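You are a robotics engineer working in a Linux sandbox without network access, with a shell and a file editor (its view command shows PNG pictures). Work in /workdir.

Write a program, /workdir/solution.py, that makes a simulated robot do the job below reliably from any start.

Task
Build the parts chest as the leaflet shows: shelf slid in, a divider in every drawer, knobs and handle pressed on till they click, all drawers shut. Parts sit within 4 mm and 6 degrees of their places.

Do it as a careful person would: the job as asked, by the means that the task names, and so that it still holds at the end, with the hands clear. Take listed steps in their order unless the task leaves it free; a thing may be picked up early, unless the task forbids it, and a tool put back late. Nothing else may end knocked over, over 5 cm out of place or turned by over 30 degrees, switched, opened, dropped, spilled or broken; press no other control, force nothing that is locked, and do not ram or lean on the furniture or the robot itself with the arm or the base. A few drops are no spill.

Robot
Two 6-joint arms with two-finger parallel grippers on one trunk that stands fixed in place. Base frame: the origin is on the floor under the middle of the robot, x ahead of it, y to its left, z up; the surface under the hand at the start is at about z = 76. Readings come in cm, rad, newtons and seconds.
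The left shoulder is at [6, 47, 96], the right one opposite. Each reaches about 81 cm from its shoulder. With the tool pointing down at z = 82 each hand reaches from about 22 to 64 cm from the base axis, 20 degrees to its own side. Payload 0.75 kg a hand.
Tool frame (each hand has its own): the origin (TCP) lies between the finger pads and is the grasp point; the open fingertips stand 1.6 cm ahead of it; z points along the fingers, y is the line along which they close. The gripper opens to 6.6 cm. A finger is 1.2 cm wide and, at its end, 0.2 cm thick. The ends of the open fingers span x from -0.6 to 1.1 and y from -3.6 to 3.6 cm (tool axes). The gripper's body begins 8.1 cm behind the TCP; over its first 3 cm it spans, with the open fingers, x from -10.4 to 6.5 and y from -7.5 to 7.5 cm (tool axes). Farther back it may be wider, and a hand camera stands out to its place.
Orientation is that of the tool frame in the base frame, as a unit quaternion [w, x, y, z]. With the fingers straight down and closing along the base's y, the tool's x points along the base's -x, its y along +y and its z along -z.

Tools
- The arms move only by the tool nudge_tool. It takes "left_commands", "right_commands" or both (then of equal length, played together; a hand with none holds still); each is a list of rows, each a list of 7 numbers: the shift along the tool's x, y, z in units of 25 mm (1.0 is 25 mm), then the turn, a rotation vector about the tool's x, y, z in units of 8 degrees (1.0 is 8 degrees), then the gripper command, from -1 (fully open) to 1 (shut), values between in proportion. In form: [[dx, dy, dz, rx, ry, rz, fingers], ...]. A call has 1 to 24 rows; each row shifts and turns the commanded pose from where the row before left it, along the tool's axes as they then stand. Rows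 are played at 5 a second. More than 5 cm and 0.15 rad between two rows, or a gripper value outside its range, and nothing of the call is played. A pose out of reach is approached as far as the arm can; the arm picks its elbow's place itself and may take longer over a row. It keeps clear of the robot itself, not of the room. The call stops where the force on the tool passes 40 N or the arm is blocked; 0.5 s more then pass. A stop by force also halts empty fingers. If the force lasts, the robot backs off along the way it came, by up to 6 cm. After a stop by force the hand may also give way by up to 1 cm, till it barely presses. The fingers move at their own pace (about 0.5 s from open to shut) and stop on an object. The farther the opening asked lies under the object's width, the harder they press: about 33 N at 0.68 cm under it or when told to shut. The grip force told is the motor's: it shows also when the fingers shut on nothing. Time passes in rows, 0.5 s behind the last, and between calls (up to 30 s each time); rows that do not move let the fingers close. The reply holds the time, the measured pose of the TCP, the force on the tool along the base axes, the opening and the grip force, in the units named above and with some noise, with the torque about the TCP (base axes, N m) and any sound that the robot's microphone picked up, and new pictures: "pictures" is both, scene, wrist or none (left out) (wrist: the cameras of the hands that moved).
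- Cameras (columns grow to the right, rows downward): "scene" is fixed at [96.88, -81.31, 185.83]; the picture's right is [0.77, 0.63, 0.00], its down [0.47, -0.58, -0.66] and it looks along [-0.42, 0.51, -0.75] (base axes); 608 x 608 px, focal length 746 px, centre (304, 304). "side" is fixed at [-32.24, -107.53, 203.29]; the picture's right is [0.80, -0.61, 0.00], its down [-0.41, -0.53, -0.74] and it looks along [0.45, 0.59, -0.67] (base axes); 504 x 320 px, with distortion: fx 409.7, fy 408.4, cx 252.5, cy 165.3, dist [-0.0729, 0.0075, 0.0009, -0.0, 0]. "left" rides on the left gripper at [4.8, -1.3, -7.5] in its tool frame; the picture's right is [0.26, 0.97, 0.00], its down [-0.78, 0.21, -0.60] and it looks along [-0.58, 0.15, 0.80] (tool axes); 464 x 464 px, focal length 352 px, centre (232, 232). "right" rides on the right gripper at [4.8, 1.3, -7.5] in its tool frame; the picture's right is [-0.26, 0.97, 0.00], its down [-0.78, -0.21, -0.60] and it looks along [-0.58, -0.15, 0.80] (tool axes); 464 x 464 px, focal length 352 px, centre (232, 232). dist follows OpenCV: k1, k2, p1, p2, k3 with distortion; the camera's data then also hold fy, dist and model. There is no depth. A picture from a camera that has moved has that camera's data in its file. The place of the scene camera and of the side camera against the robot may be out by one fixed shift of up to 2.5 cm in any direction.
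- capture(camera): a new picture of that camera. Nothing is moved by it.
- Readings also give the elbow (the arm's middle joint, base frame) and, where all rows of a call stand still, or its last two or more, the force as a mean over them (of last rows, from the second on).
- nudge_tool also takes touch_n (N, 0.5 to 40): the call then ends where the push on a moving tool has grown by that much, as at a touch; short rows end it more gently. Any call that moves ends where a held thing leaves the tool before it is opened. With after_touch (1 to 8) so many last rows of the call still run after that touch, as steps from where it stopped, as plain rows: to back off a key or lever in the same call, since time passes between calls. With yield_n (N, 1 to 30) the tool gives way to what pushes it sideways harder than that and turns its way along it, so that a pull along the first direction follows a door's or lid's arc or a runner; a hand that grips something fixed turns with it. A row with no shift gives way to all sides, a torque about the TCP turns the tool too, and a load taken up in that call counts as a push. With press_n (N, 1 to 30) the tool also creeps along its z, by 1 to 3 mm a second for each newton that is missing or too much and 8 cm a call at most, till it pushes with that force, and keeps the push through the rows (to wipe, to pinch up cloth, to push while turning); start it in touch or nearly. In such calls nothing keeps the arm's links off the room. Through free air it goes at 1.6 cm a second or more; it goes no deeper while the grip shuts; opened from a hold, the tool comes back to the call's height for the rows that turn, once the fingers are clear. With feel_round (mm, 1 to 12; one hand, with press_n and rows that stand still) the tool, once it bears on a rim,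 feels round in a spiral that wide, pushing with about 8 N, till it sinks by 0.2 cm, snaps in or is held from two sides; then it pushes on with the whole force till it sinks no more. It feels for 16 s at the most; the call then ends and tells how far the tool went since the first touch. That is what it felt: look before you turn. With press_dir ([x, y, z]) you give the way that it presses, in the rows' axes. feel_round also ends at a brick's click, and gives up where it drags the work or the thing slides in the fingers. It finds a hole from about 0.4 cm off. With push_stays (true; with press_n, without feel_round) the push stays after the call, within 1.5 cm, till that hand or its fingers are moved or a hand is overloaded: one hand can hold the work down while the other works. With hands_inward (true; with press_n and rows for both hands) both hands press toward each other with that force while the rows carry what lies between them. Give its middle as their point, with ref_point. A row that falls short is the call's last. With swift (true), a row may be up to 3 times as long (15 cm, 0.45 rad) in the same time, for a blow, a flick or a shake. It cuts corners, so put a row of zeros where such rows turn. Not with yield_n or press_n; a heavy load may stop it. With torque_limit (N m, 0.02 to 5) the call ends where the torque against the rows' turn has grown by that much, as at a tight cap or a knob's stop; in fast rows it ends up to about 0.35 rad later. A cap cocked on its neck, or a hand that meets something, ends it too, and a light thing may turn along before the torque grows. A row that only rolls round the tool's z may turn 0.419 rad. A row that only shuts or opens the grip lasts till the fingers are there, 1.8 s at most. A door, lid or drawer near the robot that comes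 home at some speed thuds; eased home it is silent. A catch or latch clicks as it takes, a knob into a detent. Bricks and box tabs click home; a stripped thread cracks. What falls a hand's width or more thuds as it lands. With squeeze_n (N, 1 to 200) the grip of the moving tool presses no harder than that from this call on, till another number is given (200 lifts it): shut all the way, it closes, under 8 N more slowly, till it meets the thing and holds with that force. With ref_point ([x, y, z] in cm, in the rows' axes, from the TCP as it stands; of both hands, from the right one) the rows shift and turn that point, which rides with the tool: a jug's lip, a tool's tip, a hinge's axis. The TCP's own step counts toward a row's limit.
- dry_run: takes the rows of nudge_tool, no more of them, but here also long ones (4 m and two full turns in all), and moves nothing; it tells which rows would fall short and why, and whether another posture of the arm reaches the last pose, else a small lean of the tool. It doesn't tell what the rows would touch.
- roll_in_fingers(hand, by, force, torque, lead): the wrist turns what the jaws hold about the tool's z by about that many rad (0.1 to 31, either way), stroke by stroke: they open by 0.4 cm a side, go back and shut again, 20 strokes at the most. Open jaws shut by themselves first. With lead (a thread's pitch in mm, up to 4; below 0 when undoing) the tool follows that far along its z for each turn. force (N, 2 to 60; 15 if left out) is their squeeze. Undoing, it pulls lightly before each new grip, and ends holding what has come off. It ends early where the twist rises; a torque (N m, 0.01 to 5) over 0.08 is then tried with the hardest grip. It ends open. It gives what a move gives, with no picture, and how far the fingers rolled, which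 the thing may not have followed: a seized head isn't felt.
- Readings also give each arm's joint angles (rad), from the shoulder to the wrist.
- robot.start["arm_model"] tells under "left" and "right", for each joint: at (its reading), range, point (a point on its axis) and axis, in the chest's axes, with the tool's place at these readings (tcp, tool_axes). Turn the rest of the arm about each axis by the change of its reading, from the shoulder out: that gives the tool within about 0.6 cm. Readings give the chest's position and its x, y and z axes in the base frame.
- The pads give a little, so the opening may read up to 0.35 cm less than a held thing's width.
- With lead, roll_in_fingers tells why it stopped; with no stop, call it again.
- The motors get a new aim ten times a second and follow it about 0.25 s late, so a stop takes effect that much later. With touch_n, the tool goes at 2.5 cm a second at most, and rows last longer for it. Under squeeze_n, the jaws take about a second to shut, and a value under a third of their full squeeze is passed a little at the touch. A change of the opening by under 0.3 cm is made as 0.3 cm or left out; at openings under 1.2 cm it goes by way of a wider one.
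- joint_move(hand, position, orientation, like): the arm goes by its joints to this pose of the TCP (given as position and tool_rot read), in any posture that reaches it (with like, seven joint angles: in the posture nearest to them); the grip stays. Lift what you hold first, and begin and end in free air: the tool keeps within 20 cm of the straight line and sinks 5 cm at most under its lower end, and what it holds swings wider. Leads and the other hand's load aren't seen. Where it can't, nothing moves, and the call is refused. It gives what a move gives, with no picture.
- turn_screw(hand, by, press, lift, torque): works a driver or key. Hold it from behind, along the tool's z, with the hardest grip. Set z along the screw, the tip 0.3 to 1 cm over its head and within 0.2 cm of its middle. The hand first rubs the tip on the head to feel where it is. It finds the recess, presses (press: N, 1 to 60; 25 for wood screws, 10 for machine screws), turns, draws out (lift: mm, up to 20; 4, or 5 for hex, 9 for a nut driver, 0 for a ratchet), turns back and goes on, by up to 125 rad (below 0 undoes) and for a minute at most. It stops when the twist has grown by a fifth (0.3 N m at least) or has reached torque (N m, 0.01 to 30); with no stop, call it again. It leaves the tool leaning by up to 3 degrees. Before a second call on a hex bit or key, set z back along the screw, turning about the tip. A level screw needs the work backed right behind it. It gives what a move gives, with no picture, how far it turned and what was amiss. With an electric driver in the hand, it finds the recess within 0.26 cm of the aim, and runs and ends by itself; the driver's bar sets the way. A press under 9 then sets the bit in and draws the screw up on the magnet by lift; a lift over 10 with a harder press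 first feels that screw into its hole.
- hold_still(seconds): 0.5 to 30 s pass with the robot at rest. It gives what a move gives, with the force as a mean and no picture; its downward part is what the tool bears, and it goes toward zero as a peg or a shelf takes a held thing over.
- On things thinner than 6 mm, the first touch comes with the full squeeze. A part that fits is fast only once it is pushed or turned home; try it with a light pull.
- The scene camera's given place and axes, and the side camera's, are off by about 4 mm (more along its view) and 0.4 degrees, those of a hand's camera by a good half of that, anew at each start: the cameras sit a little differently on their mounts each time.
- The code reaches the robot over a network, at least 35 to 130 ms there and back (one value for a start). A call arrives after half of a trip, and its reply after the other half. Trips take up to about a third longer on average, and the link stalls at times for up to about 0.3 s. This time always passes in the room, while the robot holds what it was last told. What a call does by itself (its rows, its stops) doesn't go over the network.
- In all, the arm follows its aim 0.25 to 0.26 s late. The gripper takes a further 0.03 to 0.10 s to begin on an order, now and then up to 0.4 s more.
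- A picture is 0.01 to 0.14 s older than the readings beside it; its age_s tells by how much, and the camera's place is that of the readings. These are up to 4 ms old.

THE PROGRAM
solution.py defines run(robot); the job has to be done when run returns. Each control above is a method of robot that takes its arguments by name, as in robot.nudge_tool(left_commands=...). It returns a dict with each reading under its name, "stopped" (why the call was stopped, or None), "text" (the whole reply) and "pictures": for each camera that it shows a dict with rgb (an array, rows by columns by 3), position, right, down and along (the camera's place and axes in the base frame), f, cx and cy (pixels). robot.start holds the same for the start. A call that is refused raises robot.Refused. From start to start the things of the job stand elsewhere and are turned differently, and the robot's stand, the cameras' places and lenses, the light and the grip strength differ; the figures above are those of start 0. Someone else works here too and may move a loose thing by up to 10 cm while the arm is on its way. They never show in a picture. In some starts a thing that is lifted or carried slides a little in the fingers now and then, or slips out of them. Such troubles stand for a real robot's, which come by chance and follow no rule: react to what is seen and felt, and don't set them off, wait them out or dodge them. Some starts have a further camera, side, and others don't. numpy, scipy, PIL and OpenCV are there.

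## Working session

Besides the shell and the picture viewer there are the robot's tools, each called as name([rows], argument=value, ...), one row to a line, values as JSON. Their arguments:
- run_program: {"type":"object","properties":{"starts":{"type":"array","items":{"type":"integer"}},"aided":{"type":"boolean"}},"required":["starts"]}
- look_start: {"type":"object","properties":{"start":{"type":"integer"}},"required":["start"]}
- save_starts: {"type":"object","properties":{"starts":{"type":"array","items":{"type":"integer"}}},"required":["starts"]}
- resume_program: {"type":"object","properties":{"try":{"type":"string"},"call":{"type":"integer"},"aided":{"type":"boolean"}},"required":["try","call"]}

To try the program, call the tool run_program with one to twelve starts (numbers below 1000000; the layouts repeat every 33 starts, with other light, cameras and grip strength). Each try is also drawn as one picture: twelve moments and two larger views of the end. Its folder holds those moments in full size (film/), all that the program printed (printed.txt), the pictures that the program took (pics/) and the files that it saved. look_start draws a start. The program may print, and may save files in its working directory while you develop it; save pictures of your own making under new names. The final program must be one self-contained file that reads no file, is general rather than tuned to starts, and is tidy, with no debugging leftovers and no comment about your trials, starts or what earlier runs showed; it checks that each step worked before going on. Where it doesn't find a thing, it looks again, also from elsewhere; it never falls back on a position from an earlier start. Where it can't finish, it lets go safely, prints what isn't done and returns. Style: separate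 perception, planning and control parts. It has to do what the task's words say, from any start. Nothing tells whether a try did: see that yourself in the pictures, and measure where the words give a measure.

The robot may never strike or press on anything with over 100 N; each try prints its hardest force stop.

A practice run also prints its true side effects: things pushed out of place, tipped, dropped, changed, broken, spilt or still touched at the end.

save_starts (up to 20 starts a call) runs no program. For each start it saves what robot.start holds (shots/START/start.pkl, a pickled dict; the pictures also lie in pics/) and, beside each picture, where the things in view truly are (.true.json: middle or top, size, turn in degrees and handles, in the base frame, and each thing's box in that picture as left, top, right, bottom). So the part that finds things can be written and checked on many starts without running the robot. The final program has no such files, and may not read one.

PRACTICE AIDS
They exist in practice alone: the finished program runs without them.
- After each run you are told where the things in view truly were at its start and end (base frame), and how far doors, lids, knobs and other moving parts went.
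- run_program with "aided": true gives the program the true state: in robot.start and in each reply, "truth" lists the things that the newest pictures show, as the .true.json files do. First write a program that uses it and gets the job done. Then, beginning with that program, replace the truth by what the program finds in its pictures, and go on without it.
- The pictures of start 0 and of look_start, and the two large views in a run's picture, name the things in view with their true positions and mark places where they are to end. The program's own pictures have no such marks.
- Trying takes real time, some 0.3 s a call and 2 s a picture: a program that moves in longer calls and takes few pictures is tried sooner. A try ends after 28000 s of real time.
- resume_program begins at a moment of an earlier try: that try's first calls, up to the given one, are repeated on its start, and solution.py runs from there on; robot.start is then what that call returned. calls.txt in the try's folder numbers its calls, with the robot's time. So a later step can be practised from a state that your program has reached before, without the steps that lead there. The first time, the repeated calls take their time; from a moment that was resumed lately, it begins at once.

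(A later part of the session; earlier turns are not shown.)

```bash
cd /workdir/dev; cat src/80*
```

```text
# ---------------------------------------------------------------------------
# Control: the steps of the leaflet
# ---------------------------------------------------------------------------

HOME = 0.2
KNOB_FORCES, HANDLE_FORCES = (5, 10, 14, 17, 20), (6, 13, 20, 26, 31, 36)
PATIENCE, MOST_STEPS = 7, 120


class Builder(Worker):
    """Fits the parts together."""

    def __init__(self, rig):
        super().__init__(rig)
        self.stations = Stations(self.world, self.left.arm, self.right.arm)
        self.checked = False

    def loose(self, shape, without=None):
        """The things of a shape that are not fitted anywhere and have no part of some other shape."""
        things = [thing for thing in self.world.all(shape) if not thing.parts(without)]
        if not things:
            raise Failure(f"no {shape.name} is found")
        return things

    @property
    def case(self):
        return self.loose(CASE)[0]

    def choose(self, things, worth):
        """The thing to do a step with. It counts as having failed until the step is done."""
        thing = self.stations.readiest(things, worth)
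        thing.setbacks += 1
        return thing

    def gauge(self, part, target, view):
        """Measures how far a part is from being home; returns its target's frame as seen, or None."""
        frame = self.measure(target, view)
        short = fit_seated(part, target, frame, WAYS_IN[part.shape], view)
        if short is None:
            return None
        part.home = short < HOME and part.shape is not HANDLE
        part.frame = shifted(part.seat, -WAYS_IN[part.shape] * max(short, 0.0))
        return frame

    def push_home(self, part, target):
        """Pushes a part with the shut fingertips until it is seen, or for the handle heard, to be home."""
        ways, unseen = [(arm, push) for arm in self.free_arms for push in PUSHES[part.shape]], 0
        if movable(target) and push_costs(ways, part, self.relief(target), target.frame[None]).min() == np.inf:
            self.shift(target, lambda relief, frames: push_costs(ways, part, relief, frames).min(1))
        for aside in (0, 0, 2.3, -2.3, 0):
            costs = push_costs(ways, part, self.relief(target), target.frame[None])[0]
            if costs.min() == np.inf:
                raise NoWay(f"no way to push the {part.shape.name} home")
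            arm, push = ways[costs.argmin()]
            hand = self.rig.hands[arm.side]
            log("PUSH HOME", part.shape.name, hand.side, push.yaw, push.pitch, push.lean, costs.min())
            hand.set_opening(FULL_OPENING)
            lookout = target.frame @ push_poses(part, push, distance(part.frame, part.seat))[0]
            frame = self.gauge(part, target, self.travel_and_look(hand, lookout))
            if part.home:
                return
            if frame is None:
                arm.setbacks[push] += 1
                unseen += 1
                if unseen == 3:
                    self.world.unfit(part, target)
                    break
                continue
            frame = frame @ pose(Y * aside * (part.shape is HANDLE))
            lookout, start, end = (frame @ tool for tool in push_poses(part, push, distance(part.frame, part.seat)))
            hand.open_to(0)
            hand.steer(start, 0.12, 4)
            if part.shape is HANDLE:
                hand.move(shifted(start, -0.6 * Z), 0.5)
                part.home = self.press([hand], -Z, apply(hand.tool, FINGERTIP), HANDLE_FORCES)
            else:
                hand.move(end, 0.5)
                log("pushed", dd(end, hand.tool))
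            part.frame = part.seat
            hand.follow([straight(hand.tool, start, 2.0), straight(start, lookout, 2.0)])
            if part.home:
                return
        raise Failure(f"the {part.shape.name} does not go home")

    def slide_in(self, hand, seat, rise):
        """Sets the part in a hand into the case's front, as deep as the fingers can follow."""
        part, case = hand.held, self.case
        docking = Docking(self, hand, case, seat, X, X * part.shape.high[0])
        mouth = mouth_depth(part.shape, seat)
        self.travel(hand, docking.goal(rise * Z - X * (mouth + 1.6)))
        if part.shape is SHELF:
            side = self.other(hand).arm.sign
            sights = [(CASE_FRONT - back, side * 8.2, seat[2, 3] + z) for back in (0.1, 1.5) for z in (0.7, 2, 3.5)]
            docking.post_watcher([-X * mouth, -X * 2], sights, [(1, -0.5 * side, -0.5)])
        docking.enter(mouth, 0.9, 0.5, rise * Z)
        short = shortfall(seat @ inverse(hand.hold), hand.grip.opening)
        docking.move(rise / 2 * Z - X * short)
        docking.move(-X * short)
        docking.sight(0.25)
        log("SLID", docking.offset(), -short)
        if -docking.offset()[0] > mouth - part.shape.high[0] - 0.5:
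            raise Failure(f"the {part.shape.name} sticks in the case")
        docking.leave(-docking.offset()[0], case.frame[:3, :3] @ (-3.0, 0, 2.5))

    def fit_shelf(self):
        shelf, case = self.loose(SHELF)[0], self.case
        case.setbacks += 1
        self.shift(case, self.stations.case_for_shelf)
        hand = self.fetch(shelf, self.stations.shelf_ways(self.relief(case, shelf), case))
        if hand.grip.yaw:
            hand.hold = turned(hand.hold)
        self.slide_in(hand, SHELF_SEAT, 0.4)

    def divider_ways(self, hand):
        """The divider that the hand holds or can best take, and the ways to take it."""
        if hand.held:
            return hand.held, [(hand.arm, hand.grip, 0.0)]
        divider = self.choose(self.loose(DIVIDER), lambda relief, frames: np.full(1, np.inf))
        costs = grip_costs(hand.arm, self.relief(divider), divider.frame[None], DIVIDER_GRIPS)[0]
        if costs.min() == np.inf:
            self.make_room_at(divider, functools.partial(readiness, [(hand.arm, grip, 0.0) for grip in DIVIDER_GRIPS]))
        return divider, finite_ways(hand.arm, DIVIDER_GRIPS, costs)

    def store_drawers(self):
        """Clears the middle of the bench of the drawers that wait for their knobs."""
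        for drawer in self.world.all(DRAWER):
            if drawer.fitted and not drawer.parts(KNOB) and drawer.frame[1, 3] < STORE_Y - 2:
                self.shift(drawer, self.stations.stored(self.stations.holding_ways))

    def fit_divider(self):
        hand = self.right
        self.store_drawers()
        divider, ways = self.divider_ways(hand)
        if not ways:
            return

        def worth(relief, frames):
            return self.stations.dividing_costs(ways, relief, frames).min(1)

        drawer = self.choose(self.loose(DRAWER, DIVIDER), worth)
        self.shift(drawer, worth)
        relief = self.relief(drawer, divider)
        if not hand.held:
            self.take(hand, divider, ways[self.stations.dividing_costs(ways, relief, drawer.frame[None]).argmin()][1])
        seat = twins(DIVIDER_SEAT)[divider_costs(hand.arm, relief, drawer.frame[None], hand.grip).argmin()]
        mouth = DRAWER_TOP - GROOVE[2]
        docking = Docking(self, hand, drawer, seat, -Z, 0 * Z)
        self.travel(hand, docking.goal(Z * (mouth + 1.5)))
        sights = [(GROOVE[0] + x, y, DRAWER_TOP + 0.2) for x in (-0.5, 0.5) for y in (-2.4, 0, 2.4)]
        docking.post_watcher([Z * mouth, 0 * Z], sights, [(1, 0, -0.7), (-1, 0, -0.7)])
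        evidence = [facing_evidence(drawer, docking.anchor if view.arm is hand.arm else drawer.frame, [view],
                                    self.blockers(view, drawer)) for view in docking.sight(0.3)]
        log("FACING", np.round(evidence, 1))
        if sum(evidence) < 0:
            drawer.frame, docking.anchor, docking.seat = map(turned, (drawer.frame, docking.anchor, seat))
        docking.enter(mouth, 1.3, 0.25)
        docking.move(-Z * 0.05, 0.5)
        log("DOWN", docking.offset())
        docking.leave(HOME, hovering(hand.tool)[:3, 3] - hand.tool[:3, 3])
        self.gauge(divider, drawer, self.rig.views(hand.open_to(FULL_OPENING, pictures="wrist"))[0])

    def fit_knob(self):
        stations = self.stations
        drawer = self.choose(self.loose(DRAWER, KNOB), functools.partial(readiness, stations.holding_ways))
        self.shift(drawer, functools.partial(readiness, stations.holding_ways))
        knob = self.choose(self.loose(KNOB), functools.partial(readiness, stations.knob_ways))
        presser = self.fetch(knob, stations.knob_ways)
        holder, grip = self.best_way(drawer, stations.holding_ways)
        frame, seat = plan_meeting(holder.arm, presser.arm, self.relief(drawer), self.world.edge, grip.pose, presser.grip.pose)
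        log("MEET", desc(frame), dd(KNOB_SEAT, seat))
        waiting = frame @ seat @ presser.grip.pose
        self.travel(presser, shifted(waiting, Y * (-18 - waiting[1, 3]) + Z))
        self.take(holder, drawer, grip)
        self.measure_hold(holder, self.travel_and_look(holder, frame @ inverse(holder.hold)))
        docking = Docking(self, presser, drawer, seat, X, X * PIN_LENGTH)
        self.travel(presser, docking.goal(-X * 4))
        docking.sight(0.25)
        docking.steer(-X * (PIN_LENGTH + 1.5))
        for _ in docking.attempts(PIN_LENGTH, 0.6, 0.3):
            if docking.press(KNOB_FORCES):
                break
            fingers = apply(inverse(presser.hold), finger_points(round(presser.opening, 1)))
            if fingers[np.abs(fingers[:, 2]) < 2.5, 0].max() > 0:
                raise Failure("the knob has slid too far back between the fingers")
        docking.seat = KNOB_SEAT
        docking.leave(0, Z - 5 * drawer.frame[:3, 0])
        self.park(presser)
        self.put_down(holder, stations.stored(stations.sliding_ways))

    def fit_drawer(self):
        case = self.case
        if not case.parts(DRAWER):
            self.shift(case, self.stations.case_for_drawers)
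        if not all(part.home for part in case.fitted):
            return
        bay = next(bay for bay in BAYS if all(part.seat is not bay for part in case.fitted))
        ways = self.stations.bay_ways(self.relief(case), case, bay)
        if not ways:
            return self.make_room_at(case, lambda relief, frames: slide_costs(
                self.left.arm, relief, frames, DRAWER, [bay], DRAWER_GRIPS).min(1))
        drawer = self.choose(self.loose(DRAWER), functools.partial(readiness, ways))
        self.slide_in(self.fetch(drawer, ways), bay, 0.27)

    def fit_handle(self):
        handle, case = self.loose(HANDLE)[0], self.case
        relief = self.relief(handle)
        hand = self.fetch(handle, self.stations.handle_ways(relief, case))
        hand.hold = twins(hand.hold)[handle_costs(hand.arm, relief, case.frame[None], hand.grip).argmin()]
        docking = Docking(self, hand, case, HANDLE_SEAT, -Z, -Z * HANDLE_PIN)
        self.travel(hand, docking.goal(Z * 3))
        sights = [(x, y, SOCKET_TOP + 0.4) for x in (-0.6, 0.6) for y in (-SOCKET_Y, SOCKET_Y)]
        gripped = np.sign(inverse(hand.hold)[1, 3])
        docking.post_watcher([Z, 0 * Z], sights, [(x, gripped, -0.8) for x in (-0.8, 0.8)])
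        docking.sight(0.3)
        docking.enter(HANDLE_PIN, 0.5, 0.3)
        clicked = docking.press(HANDLE_FORCES[:2])
        docking.leave(0 if clicked else HOME, Z - 4 * hand.tool[:3, 2])

    def check_drawers(self):
        """Has every drawer looked at once more."""
        for drawer in self.case.parts(DRAWER):
            drawer.home = False
        self.checked = True

    def undone(self):
        """The steps that are left, each with its name, in the leaflet's order."""
        holders = self.world.things + self.world.lost
        holders += [part for thing in holders for part in thing.parts(DRAWER)]
        steps = []
        for shape, step in ((SHELF, self.fit_shelf), (DIVIDER, self.fit_divider), (KNOB, self.fit_knob),
                            (DRAWER, self.fit_drawer), (HANDLE, self.fit_handle)):
            fitted = [(part, target) for target in holders for part in target.parts(shape)]
            steps += [(f"pushing a {shape.name} home", functools.partial(self.push_home, part, target))
                      for part, target in fitted if not part.home]
            steps += [(f"fitting a {shape.name}", step)] * (STOCK[shape] - len(fitted))
        return steps + [("checking that the drawers are shut", self.check_drawers)] * (not self.checked)

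    def build(self):
        """Does the steps one by one. After a failure it looks the bench over and goes on from what it finds."""
        failures, recovery = 0, self.survey
        for _ in range(MOST_STEPS):
            if not self.undone() or failures >= PATIENCE:
                return
            try:
                if recovery:
                    recovery()
                name, step = self.undone()[0]
                log("=====", name)
                step()
                failures, recovery = 0, None
                self.forget_setbacks()
            except Failure as failure:
                log("FAILURE", failure, where())
                failures, recovery = failures + 1, self.regroup if self.world.edge else self.survey

    def forget_setbacks(self):
        for hand in self.hands:
            hand.arm.setbacks.clear()
        for thing in self.world.things:
            thing.setbacks = 0


def run(robot):
    builder = Builder(Rig(robot))
    builder.build()
    builder.let_go()
    left = collections.Counter(name for name, _ in builder.undone())
    print("Not done: " + ", ".join(f"{name} ({count})" for name, count in left.items()) if left else "The chest is built.")
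```

```bash
cd /workdir/dev; cat src/60* src/75*
```

```text
# ---------------------------------------------------------------------------
# Control: one hand, steered in its true pose against friction and sag
# ---------------------------------------------------------------------------

FULL_OPENING = 6.6
FRICTION_LAG = np.array([0.0045, 0.011, 0.0035, 0.004, 0.002, 0.004])
MOVE_COST = np.array([4.0, 10.0, 4.0, 4.0, 3.0, 2.0])
STIFFNESS = np.array([85.0, 180.0, 250.0, 45.0, 90.0, 20.0]) * 100
MAX_ROWS = 24


class Hand:
    """Keeps track of where a hand is and where its motors aim, and moves it.

    held is the thing in it, hold that thing's frame in the tool's and origin the pose at which it was lifted.
    refuge is a pose in free air to which the hand can go straight back.
    """

    def __init__(self, rig, side, start):
        self.rig, self.side = rig, side
        self.arm = Arm(side, start)
        self.read(start)
        self.aim = self.motors.copy()
        self.sag, self.push, self.lead = np.zeros((3, 6))
        self.set_opening(self.opening)
        self.held = self.hold = self.grip = self.origin = self.refuge = None

    def read(self, reply):
        self.motors = self.arm.motor_angles(reply)
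        self.opening = reply[self.side + "_opening"]
        self.force = np.array(reply[self.side + "_wrist_force"], float)

    @property
    def q(self):
        return self.motors + self.arm.offsets

    @property
    def tool(self):
        return self.arm.forward(self.q)

    @property
    def width(self):
        """The opening that the fingers have or are about to get."""
        return max(self.opening, (1 - self.fingers) / 2 * FULL_OPENING)

    @property
    def body(self):
        return body_balls(self.arm, self.tool, self.width)

    def feels_thing(self):
        return max(0.03, self.grip.width - 0.45) < self.opening < self.grip.width + self.grip.slack + 0.25

    def joints_for(self, tools):
        q = self.arm.solve(np.array(tools))
        if np.any(self.arm.room(q) < -0.03):
            raise Failure(f"the {self.side} hand cannot reach {np.round(tools[-1][:3, 3], 1)}")
        return q

    def rows_through(self, aims):
        """Rows that take the motors' aim through these joint angles."""
        rows, last = [], self.arm.forward(self.aim)
        for aim in aims:
            goal = self.arm.forward(aim)
            whole = difference(last, goal)
            parts = int(max(np.linalg.norm(whole[:3]) / 4.9, np.linalg.norm(whole[3:]) / 0.147)) + 1
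            for _ in range(parts):
                step = np.r_[last[:3, :3].T @ whole[:3] / 2.5, last[:3, :3].T @ whole[3:] / (8 * DEG)]
                rows.append([*map(float, step / parts), self.fingers])
                last = nudged(last, whole / parts)
            self.aim = aim
        return rows

    def aims_along(self, path):
        """Motor aims for a path of true joint angles: each leads its joint by what friction holds back."""
        aims, last = [], self.q
        lead = np.clip(self.aim + self.sag - self.push - self.motors, -FRICTION_LAG, FRICTION_LAG)
        for q in path:
            moving = np.abs(q - last) > 0.0007
            lead = np.where(moving, FRICTION_LAG * np.sign(q - last), 0.6 * lead)
            aims.append(q - self.arm.offsets - self.sag + self.push + lead)
            last = np.where(moving, q, last)
        self.lead = lead
        return aims

    def learn_sag(self, share):
        """Joints that were led to their place show by their miss how far they hang."""
        led = np.abs(self.lead) >= FRICTION_LAG
        self.sag += np.where(led, share, 0.0) * (self.motors - self.aim + self.lead - self.sag)

    def rows_along(self, legs):
        """Rows along legs of true tool poses, with a pause after each."""
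        aims = iter(self.aims_along(self.joints_for(np.vstack(legs))))
        return [row for leg in legs for row in self.rows_through([next(aims) for _ in leg]) + self.still(1)]

    def follow(self, legs, **options):
        return self.rig.follow({self: legs}, **options)

    def move(self, goal, step=2.0, **options):
        return self.follow([straight(self.tool, goal, step)], **options)

    def still(self, count):
        return [[0.0] * 6 + [self.fingers]] * count

    def correction(self, goal, within, point, loose, turn):
        """The cheapest change of the joints that takes a point of the tool to its place; None if it is there.

        Along the direction loose the point may be farther off.
        """
        scale = np.diag([0, 0, 0, 1 / turn, 1 / turn, 1 / turn])
        scale[:3, :3] = (np.eye(3) - 0.7 * np.outer(loose, loose)) / within
        here = self.tool @ pose(point)
        miss = scale @ difference(here, goal @ pose(point))
        if np.linalg.norm(miss[:3]) < 1 and np.linalg.norm(miss[3:]) < 1:
            return None
        slopes = scale @ self.arm.jacobian(self.q, here[:3, 3])
        return np.linalg.solve(slopes.T @ slopes + np.diag((6 * MOVE_COST) ** 2), slopes.T @ miss)

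    def steer(self, goal, within, tries, step=2.0, point=FINGERTIP, loose=0 * Z, turn=1.0 * DEG):
        """Moves to a pose and corrects until a point of the tool is that near its place."""
        if distance(self.tool, goal) > 0.5:
            self.move(goal, step)
        for _ in range(tries):
            change = self.correction(goal, within, point, loose, turn)
            if change is None:
                return
            self.rig.run({self: self.rows_through(self.aims_along([self.q + change]))})
            self.learn_sag(0.5)

    def rows_to_push(self, force, point):
        """Rows that offset the motors' aim so that the tool exerts a force at a point."""
        push = self.arm.jacobian(self.q, point)[:3].T @ force / STIFFNESS
        aims = [self.aim + (push - self.push) * share for share in (1 / 3, 2 / 3, 1)]
        self.push = push
        return self.rows_through(aims)

    def set_opening(self, width):
        self.fingers = float(np.clip(1 - 2 * width / FULL_OPENING, -1, 1))

    def open_to(self, width, **options):
        self.set_opening(width)
        return self.rig.play({self: self.still(1)}, **options)

    def release(self):
        opening = max(self.grip.opening, self.opening + 0.7)
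        self.held = self.hold = self.grip = None
        self.open_to(opening)

    def look(self):
        return self.rig.look(self)[0]

    def move_and_look(self, goal, step=2.0):
        return self.rig.views(self.move(goal, step, rest=1, pictures="wrist"))[0]


class Rig:
    """The robot with both its hands, and the count of the clicks that it has heard."""

    def __init__(self, robot):
        self.robot, self.clicks = robot, 0
        self.hands = {side: Hand(self, side, robot.start) for side in SIDES}

    def play(self, rows, pictures="none", **options):
        """Plays rows of one or both hands, in as many calls as that takes, until one is stopped."""
        count = max(map(len, rows.values()))
        rows = {hand: own + hand.still(count - len(own)) for hand, own in rows.items()}
        for first in range(0, count, MAX_ROWS):
            commands = {hand.side + "_commands": own[first:first + MAX_ROWS] for hand, own in rows.items()}
            last = first + MAX_ROWS >= count
            try:
                reply = self.robot.nudge_tool(**commands, pictures=pictures if last else "none", **options)
            except self.robot.Refused as refusal:
                reply = dict(self.robot.hold_still(seconds=0.5), stopped=f"refused: {refusal}")
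            self.clicks += "snap" in reply["text"]
            for hand in self.hands.values():
                hand.read(reply)
            if reply["stopped"] or "out of reach" in reply["text"]:
                for hand in rows:
                    hand.aim, hand.push = hand.motors.copy(), np.zeros(6)
                reply["stopped"] = reply["stopped"] or "out of reach"
                break
        return reply

    def run(self, rows, **options):
        """Plays rows that nothing should stop."""
        reply = self.play(rows, **options)
        if reply["stopped"]:
            raise Failure(reply["stopped"])
        return reply

    def follow(self, paths, rest=0, **options):
        """Moves one or both hands along legs of tool poses."""
        reply = self.run({hand: hand.rows_along(legs) + hand.still(rest) for hand, legs in paths.items()}, **options)
        for hand in paths:
            hand.learn_sag(0.7)
        return reply

    def views(self, reply):
        return [View(reply["pictures"][side], hand.arm, hand.motors, hand.opening)
                for side, hand in self.hands.items() if side in reply["pictures"]]

    def look(self, *hands):
        return self.views(self.run({hand: hand.still(1) for hand in hands}, pictures="wrist"))
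# ---------------------------------------------------------------------------
# Control: bringing a held part into its seat by sight
# ---------------------------------------------------------------------------

DITHER = [(0, 0), (0, 0), (1, 0), (-1, 0), (0, 1), (0, -1)]


class Docking:
    """Steers the part in a hand to its seat on a target that stands on the bench or is in the other hand.

    way is the direction in which it goes in, and lead its foremost point. The two arms' ideas of
    the room differ a little: anchor is the target's frame as the part's own hand sees it.
    """

    def __init__(self, worker, hand, target, seat, way, lead):
        self.worker, self.hand, self.part, self.target = worker, hand, hand.held, target
        self.seat, self.way, self.lead = seat, way, np.array(lead, float)
        self.anchor, self.doubt = target.frame, 1.0
        self.other = worker.other(hand)
        self.watched = self.other.held is target

    def goal(self, offset):
        """The tool's pose with the part at an offset from its seat."""
        return self.anchor @ shifted(self.seat, offset) @ inverse(self.hand.hold)

    def offset(self):
        """How far the leading point is from its seated place, along the target's axes."""
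        self.follow_target()
        here = inverse(self.anchor) @ self.hand.tool @ self.hand.hold
        return apply(here, self.lead) - apply(self.seat, self.lead)

    def follow_target(self):
        if self.other.held is self.target:
            frame = self.other.tool @ self.other.hold
            self.anchor, self.target.frame = frame @ inverse(self.target.frame) @ self.anchor, frame

    def post_watcher(self, offsets, sights, bearings):
        """Sends the free hand to look at some points of the target, best along one of the bearings."""
        hand, watcher, worker = self.hand, self.other, self.worker
        tools = [self.goal(offset) for offset in offsets]
        blockers = Solids(worker.world.placed(self.part) + self.part.placed(tools[0] @ hand.hold)
                          + [(hand_shape(round(hand.opening, 1)), tools[0])])
        bodies = [body_balls(hand.arm, tool, hand.opening) for tool in [hand.tool] + tools]
        watcher.set_opening(FULL_OPENING)
        with contextlib.suppress(NoWay):
            goal = plan_watch(watcher.arm, worker.relief(), blockers, bodies, apply(self.anchor, sights),
                              [self.anchor[:3, :3] @ unit(bearing) for bearing in bearings])
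            log("WATCH", dd(self.anchor, goal @ watcher.arm.mount)[:3])
            worker.go(watcher, goal)
            self.watched = True

    def sight(self, spread):
        """Measures the part and the target in the pictures of both hands; returns the pictures."""
        hand, other, part, target = self.hand, self.other, self.part, self.target
        views = self.worker.rig.look(*[hand, other][:1 + self.watched])
        self.follow_target()
        part.frame = hand.tool @ hand.hold
        slides = held_ways(hand.tool, part.frame, 0.15, 2 * DEG)
        moves = (held_ways(other.tool, target.frame, 0.15, 2 * DEG) if other.held is target
                 else level_ways(spread, 8 * spread * DEG) + tilting_ways(0.06, 0.15 * DEG))
        apart, none = free_ways(0.15 * self.doubt, 0.35 * DEG * self.doubt), np.zeros((6, 6))
        part_ways, target_ways = np.vstack([slides, none, none]), np.vstack([none, moves, none])
        anchor_ways = np.vstack([none, moves, ways_about(apart, part.frame, self.anchor)])
        sightings = []
        for view in views:
            if view.arm is hand.arm:
                pair = [(part.look, part.frame, part_ways), (target.look, self.anchor, anchor_ways)]
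            else:
                pair = [(part.look, target.frame @ inverse(self.anchor) @ part.frame,
                         np.vstack([slides, none, -apart])), (target.look, target.frame, target_ways)]
            others = self.worker.blockers(view, part, target)
            sightings += [(shape, frame, view, others + [before[:2]], ways)
                          for (shape, frame, ways), before in zip(pair, pair[::-1])]
        mix, qualities = fit_together(sightings)
        if not any(support > 0.55 and count >= 10 for support, count in qualities[1::2]):
            raise Failure(f"the {target.shape.name} is not seen where it was")
        part.frame = nudged(part.frame, mix @ part_ways)
        target.frame, self.anchor = nudged(target.frame, mix @ target_ways), nudged(self.anchor, mix @ anchor_ways)
        if not self.watched:
            target.frame = self.anchor
        hand.hold = inverse(hand.tool) @ part.frame
        if other.held is target:
            other.hold = inverse(other.tool) @ target.frame
        self.doubt = max(0.5, 0.7 * self.doubt)
        report(self, views)
        return views

    def move(self, offset, step=0.8):
        self.follow_target()
        self.hand.move(self.goal(offset), step)

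    def steer(self, offset):
        """Moves the part to an offset from its seat, with its leading point exactly on the line."""
        self.follow_target()
        self.hand.steer(self.goal(offset), 0.06, 6, 0.8, apply(self.hand.hold, self.lead),
                        self.anchor[:3, :3] @ self.way, 0.6 * DEG)
        log("steer", self.offset() - offset)

    def attempts(self, mouth, bite, play, rise=0 * Z):
        """Takes the leading point a bite past the mouth, which lies that far before the seat, time after time.

        Pauses whenever the point is seen past the mouth and off the line by less than play.
        """
        sideways = np.array([axis for axis in np.eye(3) if axis @ self.way == 0])
        for dither in DITHER:
            line = rise + 0.4 * play * (dither @ sideways)
            for gap, spread in ((0.8, 0.25), (0.35, 0.1)):
                self.sight(spread)
                self.steer(line - self.way * (mouth + gap))
            self.move(line - self.way * (mouth - bite), 0.4)
            self.sight(0.25)
            depth, aside = self.offset() @ self.way + mouth, sideways @ (self.offset() - rise)
            log("ENTERED", round(depth, 2), "of", bite, aside)
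            if depth > 0.5 * bite and np.linalg.norm(aside) < play:
                yield
            self.move(self.offset() - self.way * (self.offset() @ self.way + mouth + 1.2))
        raise Failure(f"the {self.part.shape.name} does not go in")

    def enter(self, mouth, bite, play, rise=0 * Z):
        next(self.attempts(mouth, bite, play, rise))

    def press(self, forces):
        hands = [self.hand] + [self.other] * (self.other.held is self.target)
        point = apply(self.hand.tool @ self.hand.hold, self.lead)
        return self.worker.press(hands, self.anchor[:3, :3] @ self.way, point, forces)

    def leave(self, short, retreat):
        """Lets go of the part, which is that much short of its seat, and draws the hand back."""
        hand = self.hand
        self.worker.world.fit(self.part, self.target, self.seat, -short * self.way)
        hand.refuge = hand.arm.within_reach(shifted(hand.tool, retreat))
        hand.release()
        hand.move(hand.refuge)
```

```bash
cd /workdir/dev; cat src/70*
```

```text
# ---------------------------------------------------------------------------
# Control: looking for things, taking them and putting them down
# ---------------------------------------------------------------------------

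# TCP x, distance to the hand's own side, z; then yaw, pitch and lean toward the middle, in degrees
TOUR = [((36, 3, 101), (5, 0, 0)), ((44, 8, 101), (55, 5, 0)), ((50, 12, 98), (-70, -10, 22)),
        ((50, 12, 102), (35, 14, 0)), ((33, 18, 102), (10, -16, 0)), ((51, 22, 103), (25, 0, 0)),
        ((45, 30, 94), (120, -12, -25)), ((33, 33, 102), (10, -18, 0)), ((43, 42, 103), (15, 10, 0)),
        ((42, 60, 99), (85, -8, -12)), ((35, 54, 102), (0, -10, 6)), ((43, 40, 95), (-80, -5, 12))]
PARKED = ((30, 38, 104), (15, 0, 0))


class Moved(Failure):
    """A thing is found to stand otherwise than the plan supposed."""


def stop_pose(hand, stop):
    (x, y, z), (yaw, pitch, lean) = stop
    sign = hand.arm.sign
    return pose((x, sign * y, z), tool_axes(-sign * yaw * DEG, pitch * DEG, -sign * lean * DEG))


class Worker:
    """The robot with what it knows of the bench."""

    def __init__(self, rig):
        self.rig, self.world = rig, World()
        self.right, self.left = self.hands = rig.hands["right"], rig.hands["left"]

    @property
    def held(self):
        return [hand.held for hand in self.hands if hand.held]

    @property
    def free_hands(self):
        return [hand for hand in self.hands if not hand.held]

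    @property
    def free_arms(self):
        return [hand.arm for hand in self.free_hands]

    def other(self, hand):
        return self.left if hand is self.right else self.right

    def relief(self, *without):
        return Relief(self.world, *self.held, *without)

    def go(self, hand, goal, **options):
        """Moves a hand through free air, clear of the things and of the other hand."""
        load = apply(hand.hold, hand.held.underside) if hand.held else None
        legs = plan_path(hand.arm, self.relief(), self.other(hand).body, hand.tool, goal, hand.width, load,
                         bool(hand.held) and hand.held.shape in (CASE, DRAWER))
        hand.refuge = None
        reply = hand.follow(legs, **options)
        hand.refuge = goal
        return reply

    def park(self, hand):
        if distance(hand.tool, stop_pose(hand, PARKED)) > 5:
            self.go(hand, stop_pose(hand, PARKED))

    def travel(self, hand, goal, **options):
        if not self.other(hand).held:
            self.park(self.other(hand))
        return self.go(hand, goal, **options)

    def travel_and_look(self, hand, goal):
        return self.rig.views(self.travel(hand, goal, rest=1, pictures="wrist"))[0]

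    def tour(self):
        """Pictures of the bench from high above it, taken by the hands that are free."""
        views = []
        for hand in self.free_hands:
            hand.set_opening(FULL_OPENING)
            hand.refuge = None
        for stops in zip(TOUR, TOUR[6:] + TOUR[:6]):
            paths = {hand: [swing(hand.arm, hand.tool, stop_pose(hand, stop))]
                     for hand, stop in zip(self.hands, stops) if not hand.held}
            views += self.rig.views(self.rig.follow(paths, rest=2, pictures="wrist"))
        keep("tour", views)
        return views

    def peeks(self, places):
        """Pictures of some places on the bench from low down, from each hand that can get them."""
        views, sights = [], np.c_[places, np.full(len(places), TABLE_Z + KNOB_RADIUS)]
        for hand in self.free_hands:
            with contextlib.suppress(NoWay):
                parked = body_balls(self.other(hand).arm, stop_pose(self.other(hand), PARKED), FULL_OPENING)
                goal = plan_watch(hand.arm, self.relief(), Solids(self.world.placed()),
                                  [self.other(hand).body if self.other(hand).held else parked], sights, [-Z])
                views.append(self.travel_and_look(hand, goal))
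        keep("peek", views)
        return views

    def survey(self):
        """Takes stock of the bench; where parts are lacking it looks again from elsewhere."""
        world, views = self.world, self.tour()
        if world.edge is None:
            gap, count = calibrate({hand.side: hand.arm for hand in self.hands}, views)
            log("calibration", gap, count)
            if gap > 0.25 or count < 100:
                raise Failure("the hands' pictures of the bench do not agree")
            for hand in self.hands:
                hand.arm.bench_colour = bench_colour([view for view in views if view.arm is hand.arm])
        take_stock(world, views, self.held)
        places = [thing.frame[None, :2, 3] for thing in world.lost] + [world.blind[::20]] * bool(len(world.blind))
        more = [view for spot in places for view in self.peeks(spot)]
        if more:
            take_stock(world, views + more, self.held)
        for hand in self.free_hands:
            self.park(hand)

    def blockers(self, view, *without):
        """What may hide things in a picture, but for the fingers of the hand that took it."""
        return ([entry for entry in self.world.placed(*without) if entry[0] in (CASE, DRAWER, SHELF, DIVIDER, KNOB)]
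                + [(hand_shape(round(hand.opening, 1)), hand.tool) for hand in self.hands if hand.arm is not view.arm])

    def measure(self, thing, view):
        """The frame of a thing on the bench as one camera sees it; what is known of its place follows."""
        frame = fit_standing(thing, view, self.blockers(view, thing))
        if frame is None:
            self.world.lose(thing)
            raise Failure(f"the {thing.shape.name} is not where it was")
        thing.frame = frame if thing.shape is SHELF else along_bench(thing.frame, frame)
        return frame

    def measure_hold(self, hand, view):
        thing = hand.held
        thing.frame = fit_held(thing, view.tool @ hand.hold, view, self.blockers(view, thing))
        hand.hold = inverse(view.tool) @ thing.frame

    def close_on(self, hand, thing, grip):
        hand.grip, planned = grip, thing.frame
        hand.set_opening(grip.opening)
        view = self.travel_and_look(hand, hovering(planned @ grip.approach))
        for last in (False, True):
            seen = self.measure(thing, view)
            change = difference(planned, seen)
            if np.linalg.norm(change[:3]) > 1.2 or np.linalg.norm(change[3:]) > 12 * DEG:
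                hand.move(hand.refuge)
                hand.grip = None
                raise Moved(f"the {thing.shape.name} has moved")
            goal = seen @ grip.approach
            near = blend(goal, hovering(goal), 0.7 if thing.shape is DRAWER else 0.5)
            hand.steer(near, 0.15, 3)
            view = None if last else hand.look()
        hand.steer(goal, 0.15, 3, step=1.0)
        log("at grip", dd(goal, hand.tool))
        hand.open_to(0)
        log("closed", hand.opening)
        if not hand.feels_thing():
            raise Failure(f"the fingers missed the {thing.shape.name}")
        off = difference(inverse(hand.tool) @ seen, inverse(grip.approach))
        hand.held, hand.hold = thing, nudged(inverse(grip.pose), -off * (1, 0, 1, 0, 1, 0))

    def take(self, hand, thing, grip):
        log("TAKE", thing.shape.name, hand.side, grip.tips, grip.yaw, grip.pitch, grip.lean, desc(thing.frame))
        self.close_on(hand, thing, grip)
        if thing.shape is CASE:
            for part in thing.fitted:
                part.home = False
        before, after = (apply(frame, thing.underside)[:, 2].min() for frame in (thing.frame, hand.tool @ hand.hold))
        hand.refuge = hand.origin = hand.arm.within_reach(shifted(hand.tool, Z * (1.9 + max(0.0, before - after))))
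        self.measure_hold(hand, hand.move_and_look(hand.origin, 1.0))

    def put(self, hand, frame):
        thing = hand.held
        log("PUT", thing.shape.name, desc(frame))
        above = hand.arm.within_reach(shifted(setting_down(frame[None], hand.hold, hand.grip.opening)[0], Z * 1.6))
        self.measure_hold(hand, self.travel_and_look(hand, above))
        goal = setting_down(frame[None], hand.hold, hand.grip.opening)[0]
        hand.move(shifted(goal, Z * 0.4), 1.0)
        hand.move(shifted(goal, -Z * 0.1), 0.5)
        thing.frame = along_bench(frame, hand.tool @ hand.hold)
        hand.release()
        hand.refuge = hand.arm.within_reach(hovering(hand.tool))
        self.measure(thing, hand.move_and_look(hand.refuge))

    def put_down(self, hand, worth=None):
        self.put(hand, plan_put(hand.arm, self.world, hand.held, hand.hold, hand.grip.opening, worth))

    def carry(self, thing, arm, grip, spot):
        self.take(self.rig.hands[arm.side], thing, grip)
        self.put(self.rig.hands[arm.side], spot)
        thing.setbacks = min(thing.setbacks, 1)

    def make_room(self, thing, plan, *spared):
        """Moves a neighbour that hinders a plan for a thing."""
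        others = [other for other in self.world.things if movable(other) and other not in (thing, *spared, *self.held)]
        other, worth = plan_room(self.world, thing, others, plan)
        log("MAKE ROOM for", thing.shape.name, other.shape.name)
        self.shift(other, worth, thing, *spared)

    def make_room_at(self, thing, worth):
        """Moves a neighbour for whose sake nothing can be done with a thing where it stands."""
        def plan(world):
            if worth(Relief(world, thing), thing.frame[None])[0] == np.inf:
                raise NoWay(f"no room at the {thing.shape.name}")
        self.make_room(thing, plan)

    def shift(self, thing, worth, *spared):
        """Moves a thing, in as many moves as that takes, to a place where worth is low."""
        def plan(world):
            return plan_move(self.free_arms, world, thing, worth)

        for _ in range(8):
            try:
                move = plan(self.world)
            except NoWay:
                if len(spared) > 1:
                    raise
                self.make_room(thing, plan, *spared)
                continue
            if move is None:
                return
            with contextlib.suppress(Moved):
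                self.carry(thing, *move)
        raise Failure(f"the {thing.shape.name} does not get where it is needed")

    def best_way(self, thing, ways):
        """The hand and the grip of the best of the ways (arm, grip, cost of going on) to take a thing."""
        costs = way_costs(ways, self.relief(thing), thing.frame[None])[0]
        if costs.min() == np.inf:
            raise NoWay(f"no way to take the {thing.shape.name}")
        arm, grip, _ = ways[costs.argmin()]
        return self.rig.hands[arm.side], grip

    def fetch(self, thing, ways):
        """Takes a thing in one of the ways, after moving it if need be; returns the hand."""
        if not ways:
            raise NoWay(f"no way to fit the {thing.shape.name}")
        for _ in range(3):
            self.shift(thing, functools.partial(readiness, ways))
            hand, grip = self.best_way(thing, ways)
            with contextlib.suppress(Moved):
                self.take(hand, thing, grip)
                return hand
        raise Failure(f"the {thing.shape.name} keeps moving")

    def press(self, hands, way, point, forces):
        """Pushes harder and harder until it clicks, and tells if it did. A second hand backs the work."""
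        clicks = self.rig.clicks

        def push(force):
            reply = self.rig.play({hand: hand.rows_to_push(sign * force * way, point) for hand, sign in zip(hands, (1, -1))})
            log("PUSH", force, hands[0].tool[:3, 3], hands[0].force, extras(reply))
            return reply["stopped"]

        for force in forces:
            if push(force) or self.rig.clicks > clicks:
                break
        push(0)
        return self.rig.clicks > clicks

    def back_out(self, hand):
        """Brings a hand into free air after a failure; if it has no thing any more, that is lost."""
        if hand.grip:
            hand.arm.setbacks[hand.grip] += 1
            if hand.held and not hand.feels_thing():
                hand.held.frame = hand.tool @ hand.hold
                self.world.lose(hand.held)
            if hand.held not in self.world.things:
                hand.release()
        hand.push = np.zeros(6)
        with contextlib.suppress(Failure):
            hand.move(hand.arm.within_reach(shifted(hand.tool, 2 * Z)) if hand.refuge is None else hand.refuge)

    def regroup(self):
        """Frees the hands and looks the bench over. A divider would not stand, so it stays in the hand."""
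        for hand in self.hands:
            self.back_out(hand)
        for hand in self.hands:
            if hand.held and hand.held.shape is DIVIDER:
                self.travel(hand, hand.arm.within_reach(shifted(hand.origin, 2.5 * Z)))
            elif hand.held:
                self.put_down(hand)
        for hand in self.free_hands:
            self.withdraw(hand)
        self.survey()

    def withdraw(self, hand):
        """Parks a hand, by way of a place straight above if no path is found."""
        try:
            self.park(hand)
        except NoWay:
            hand.move(hand.arm.within_reach(shifted(hand.tool, 6 * Z)))
            self.park(hand)

    def let_go(self):
        """Puts down whatever the hands hold and takes them out of the way."""
        for hand in self.hands:
            with contextlib.suppress(Failure):
                self.back_out(hand)
                if hand.held:
                    self.put_down(hand)
            with contextlib.suppress(Failure):
                if hand.held:
                    self.rig.play({hand: hand.rows_along([straight(hand.tool, shifted(hand.tool, -12 * Z), 0.5)])}, touch_n=6)
                    hand.release()
                self.withdraw(hand)
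```

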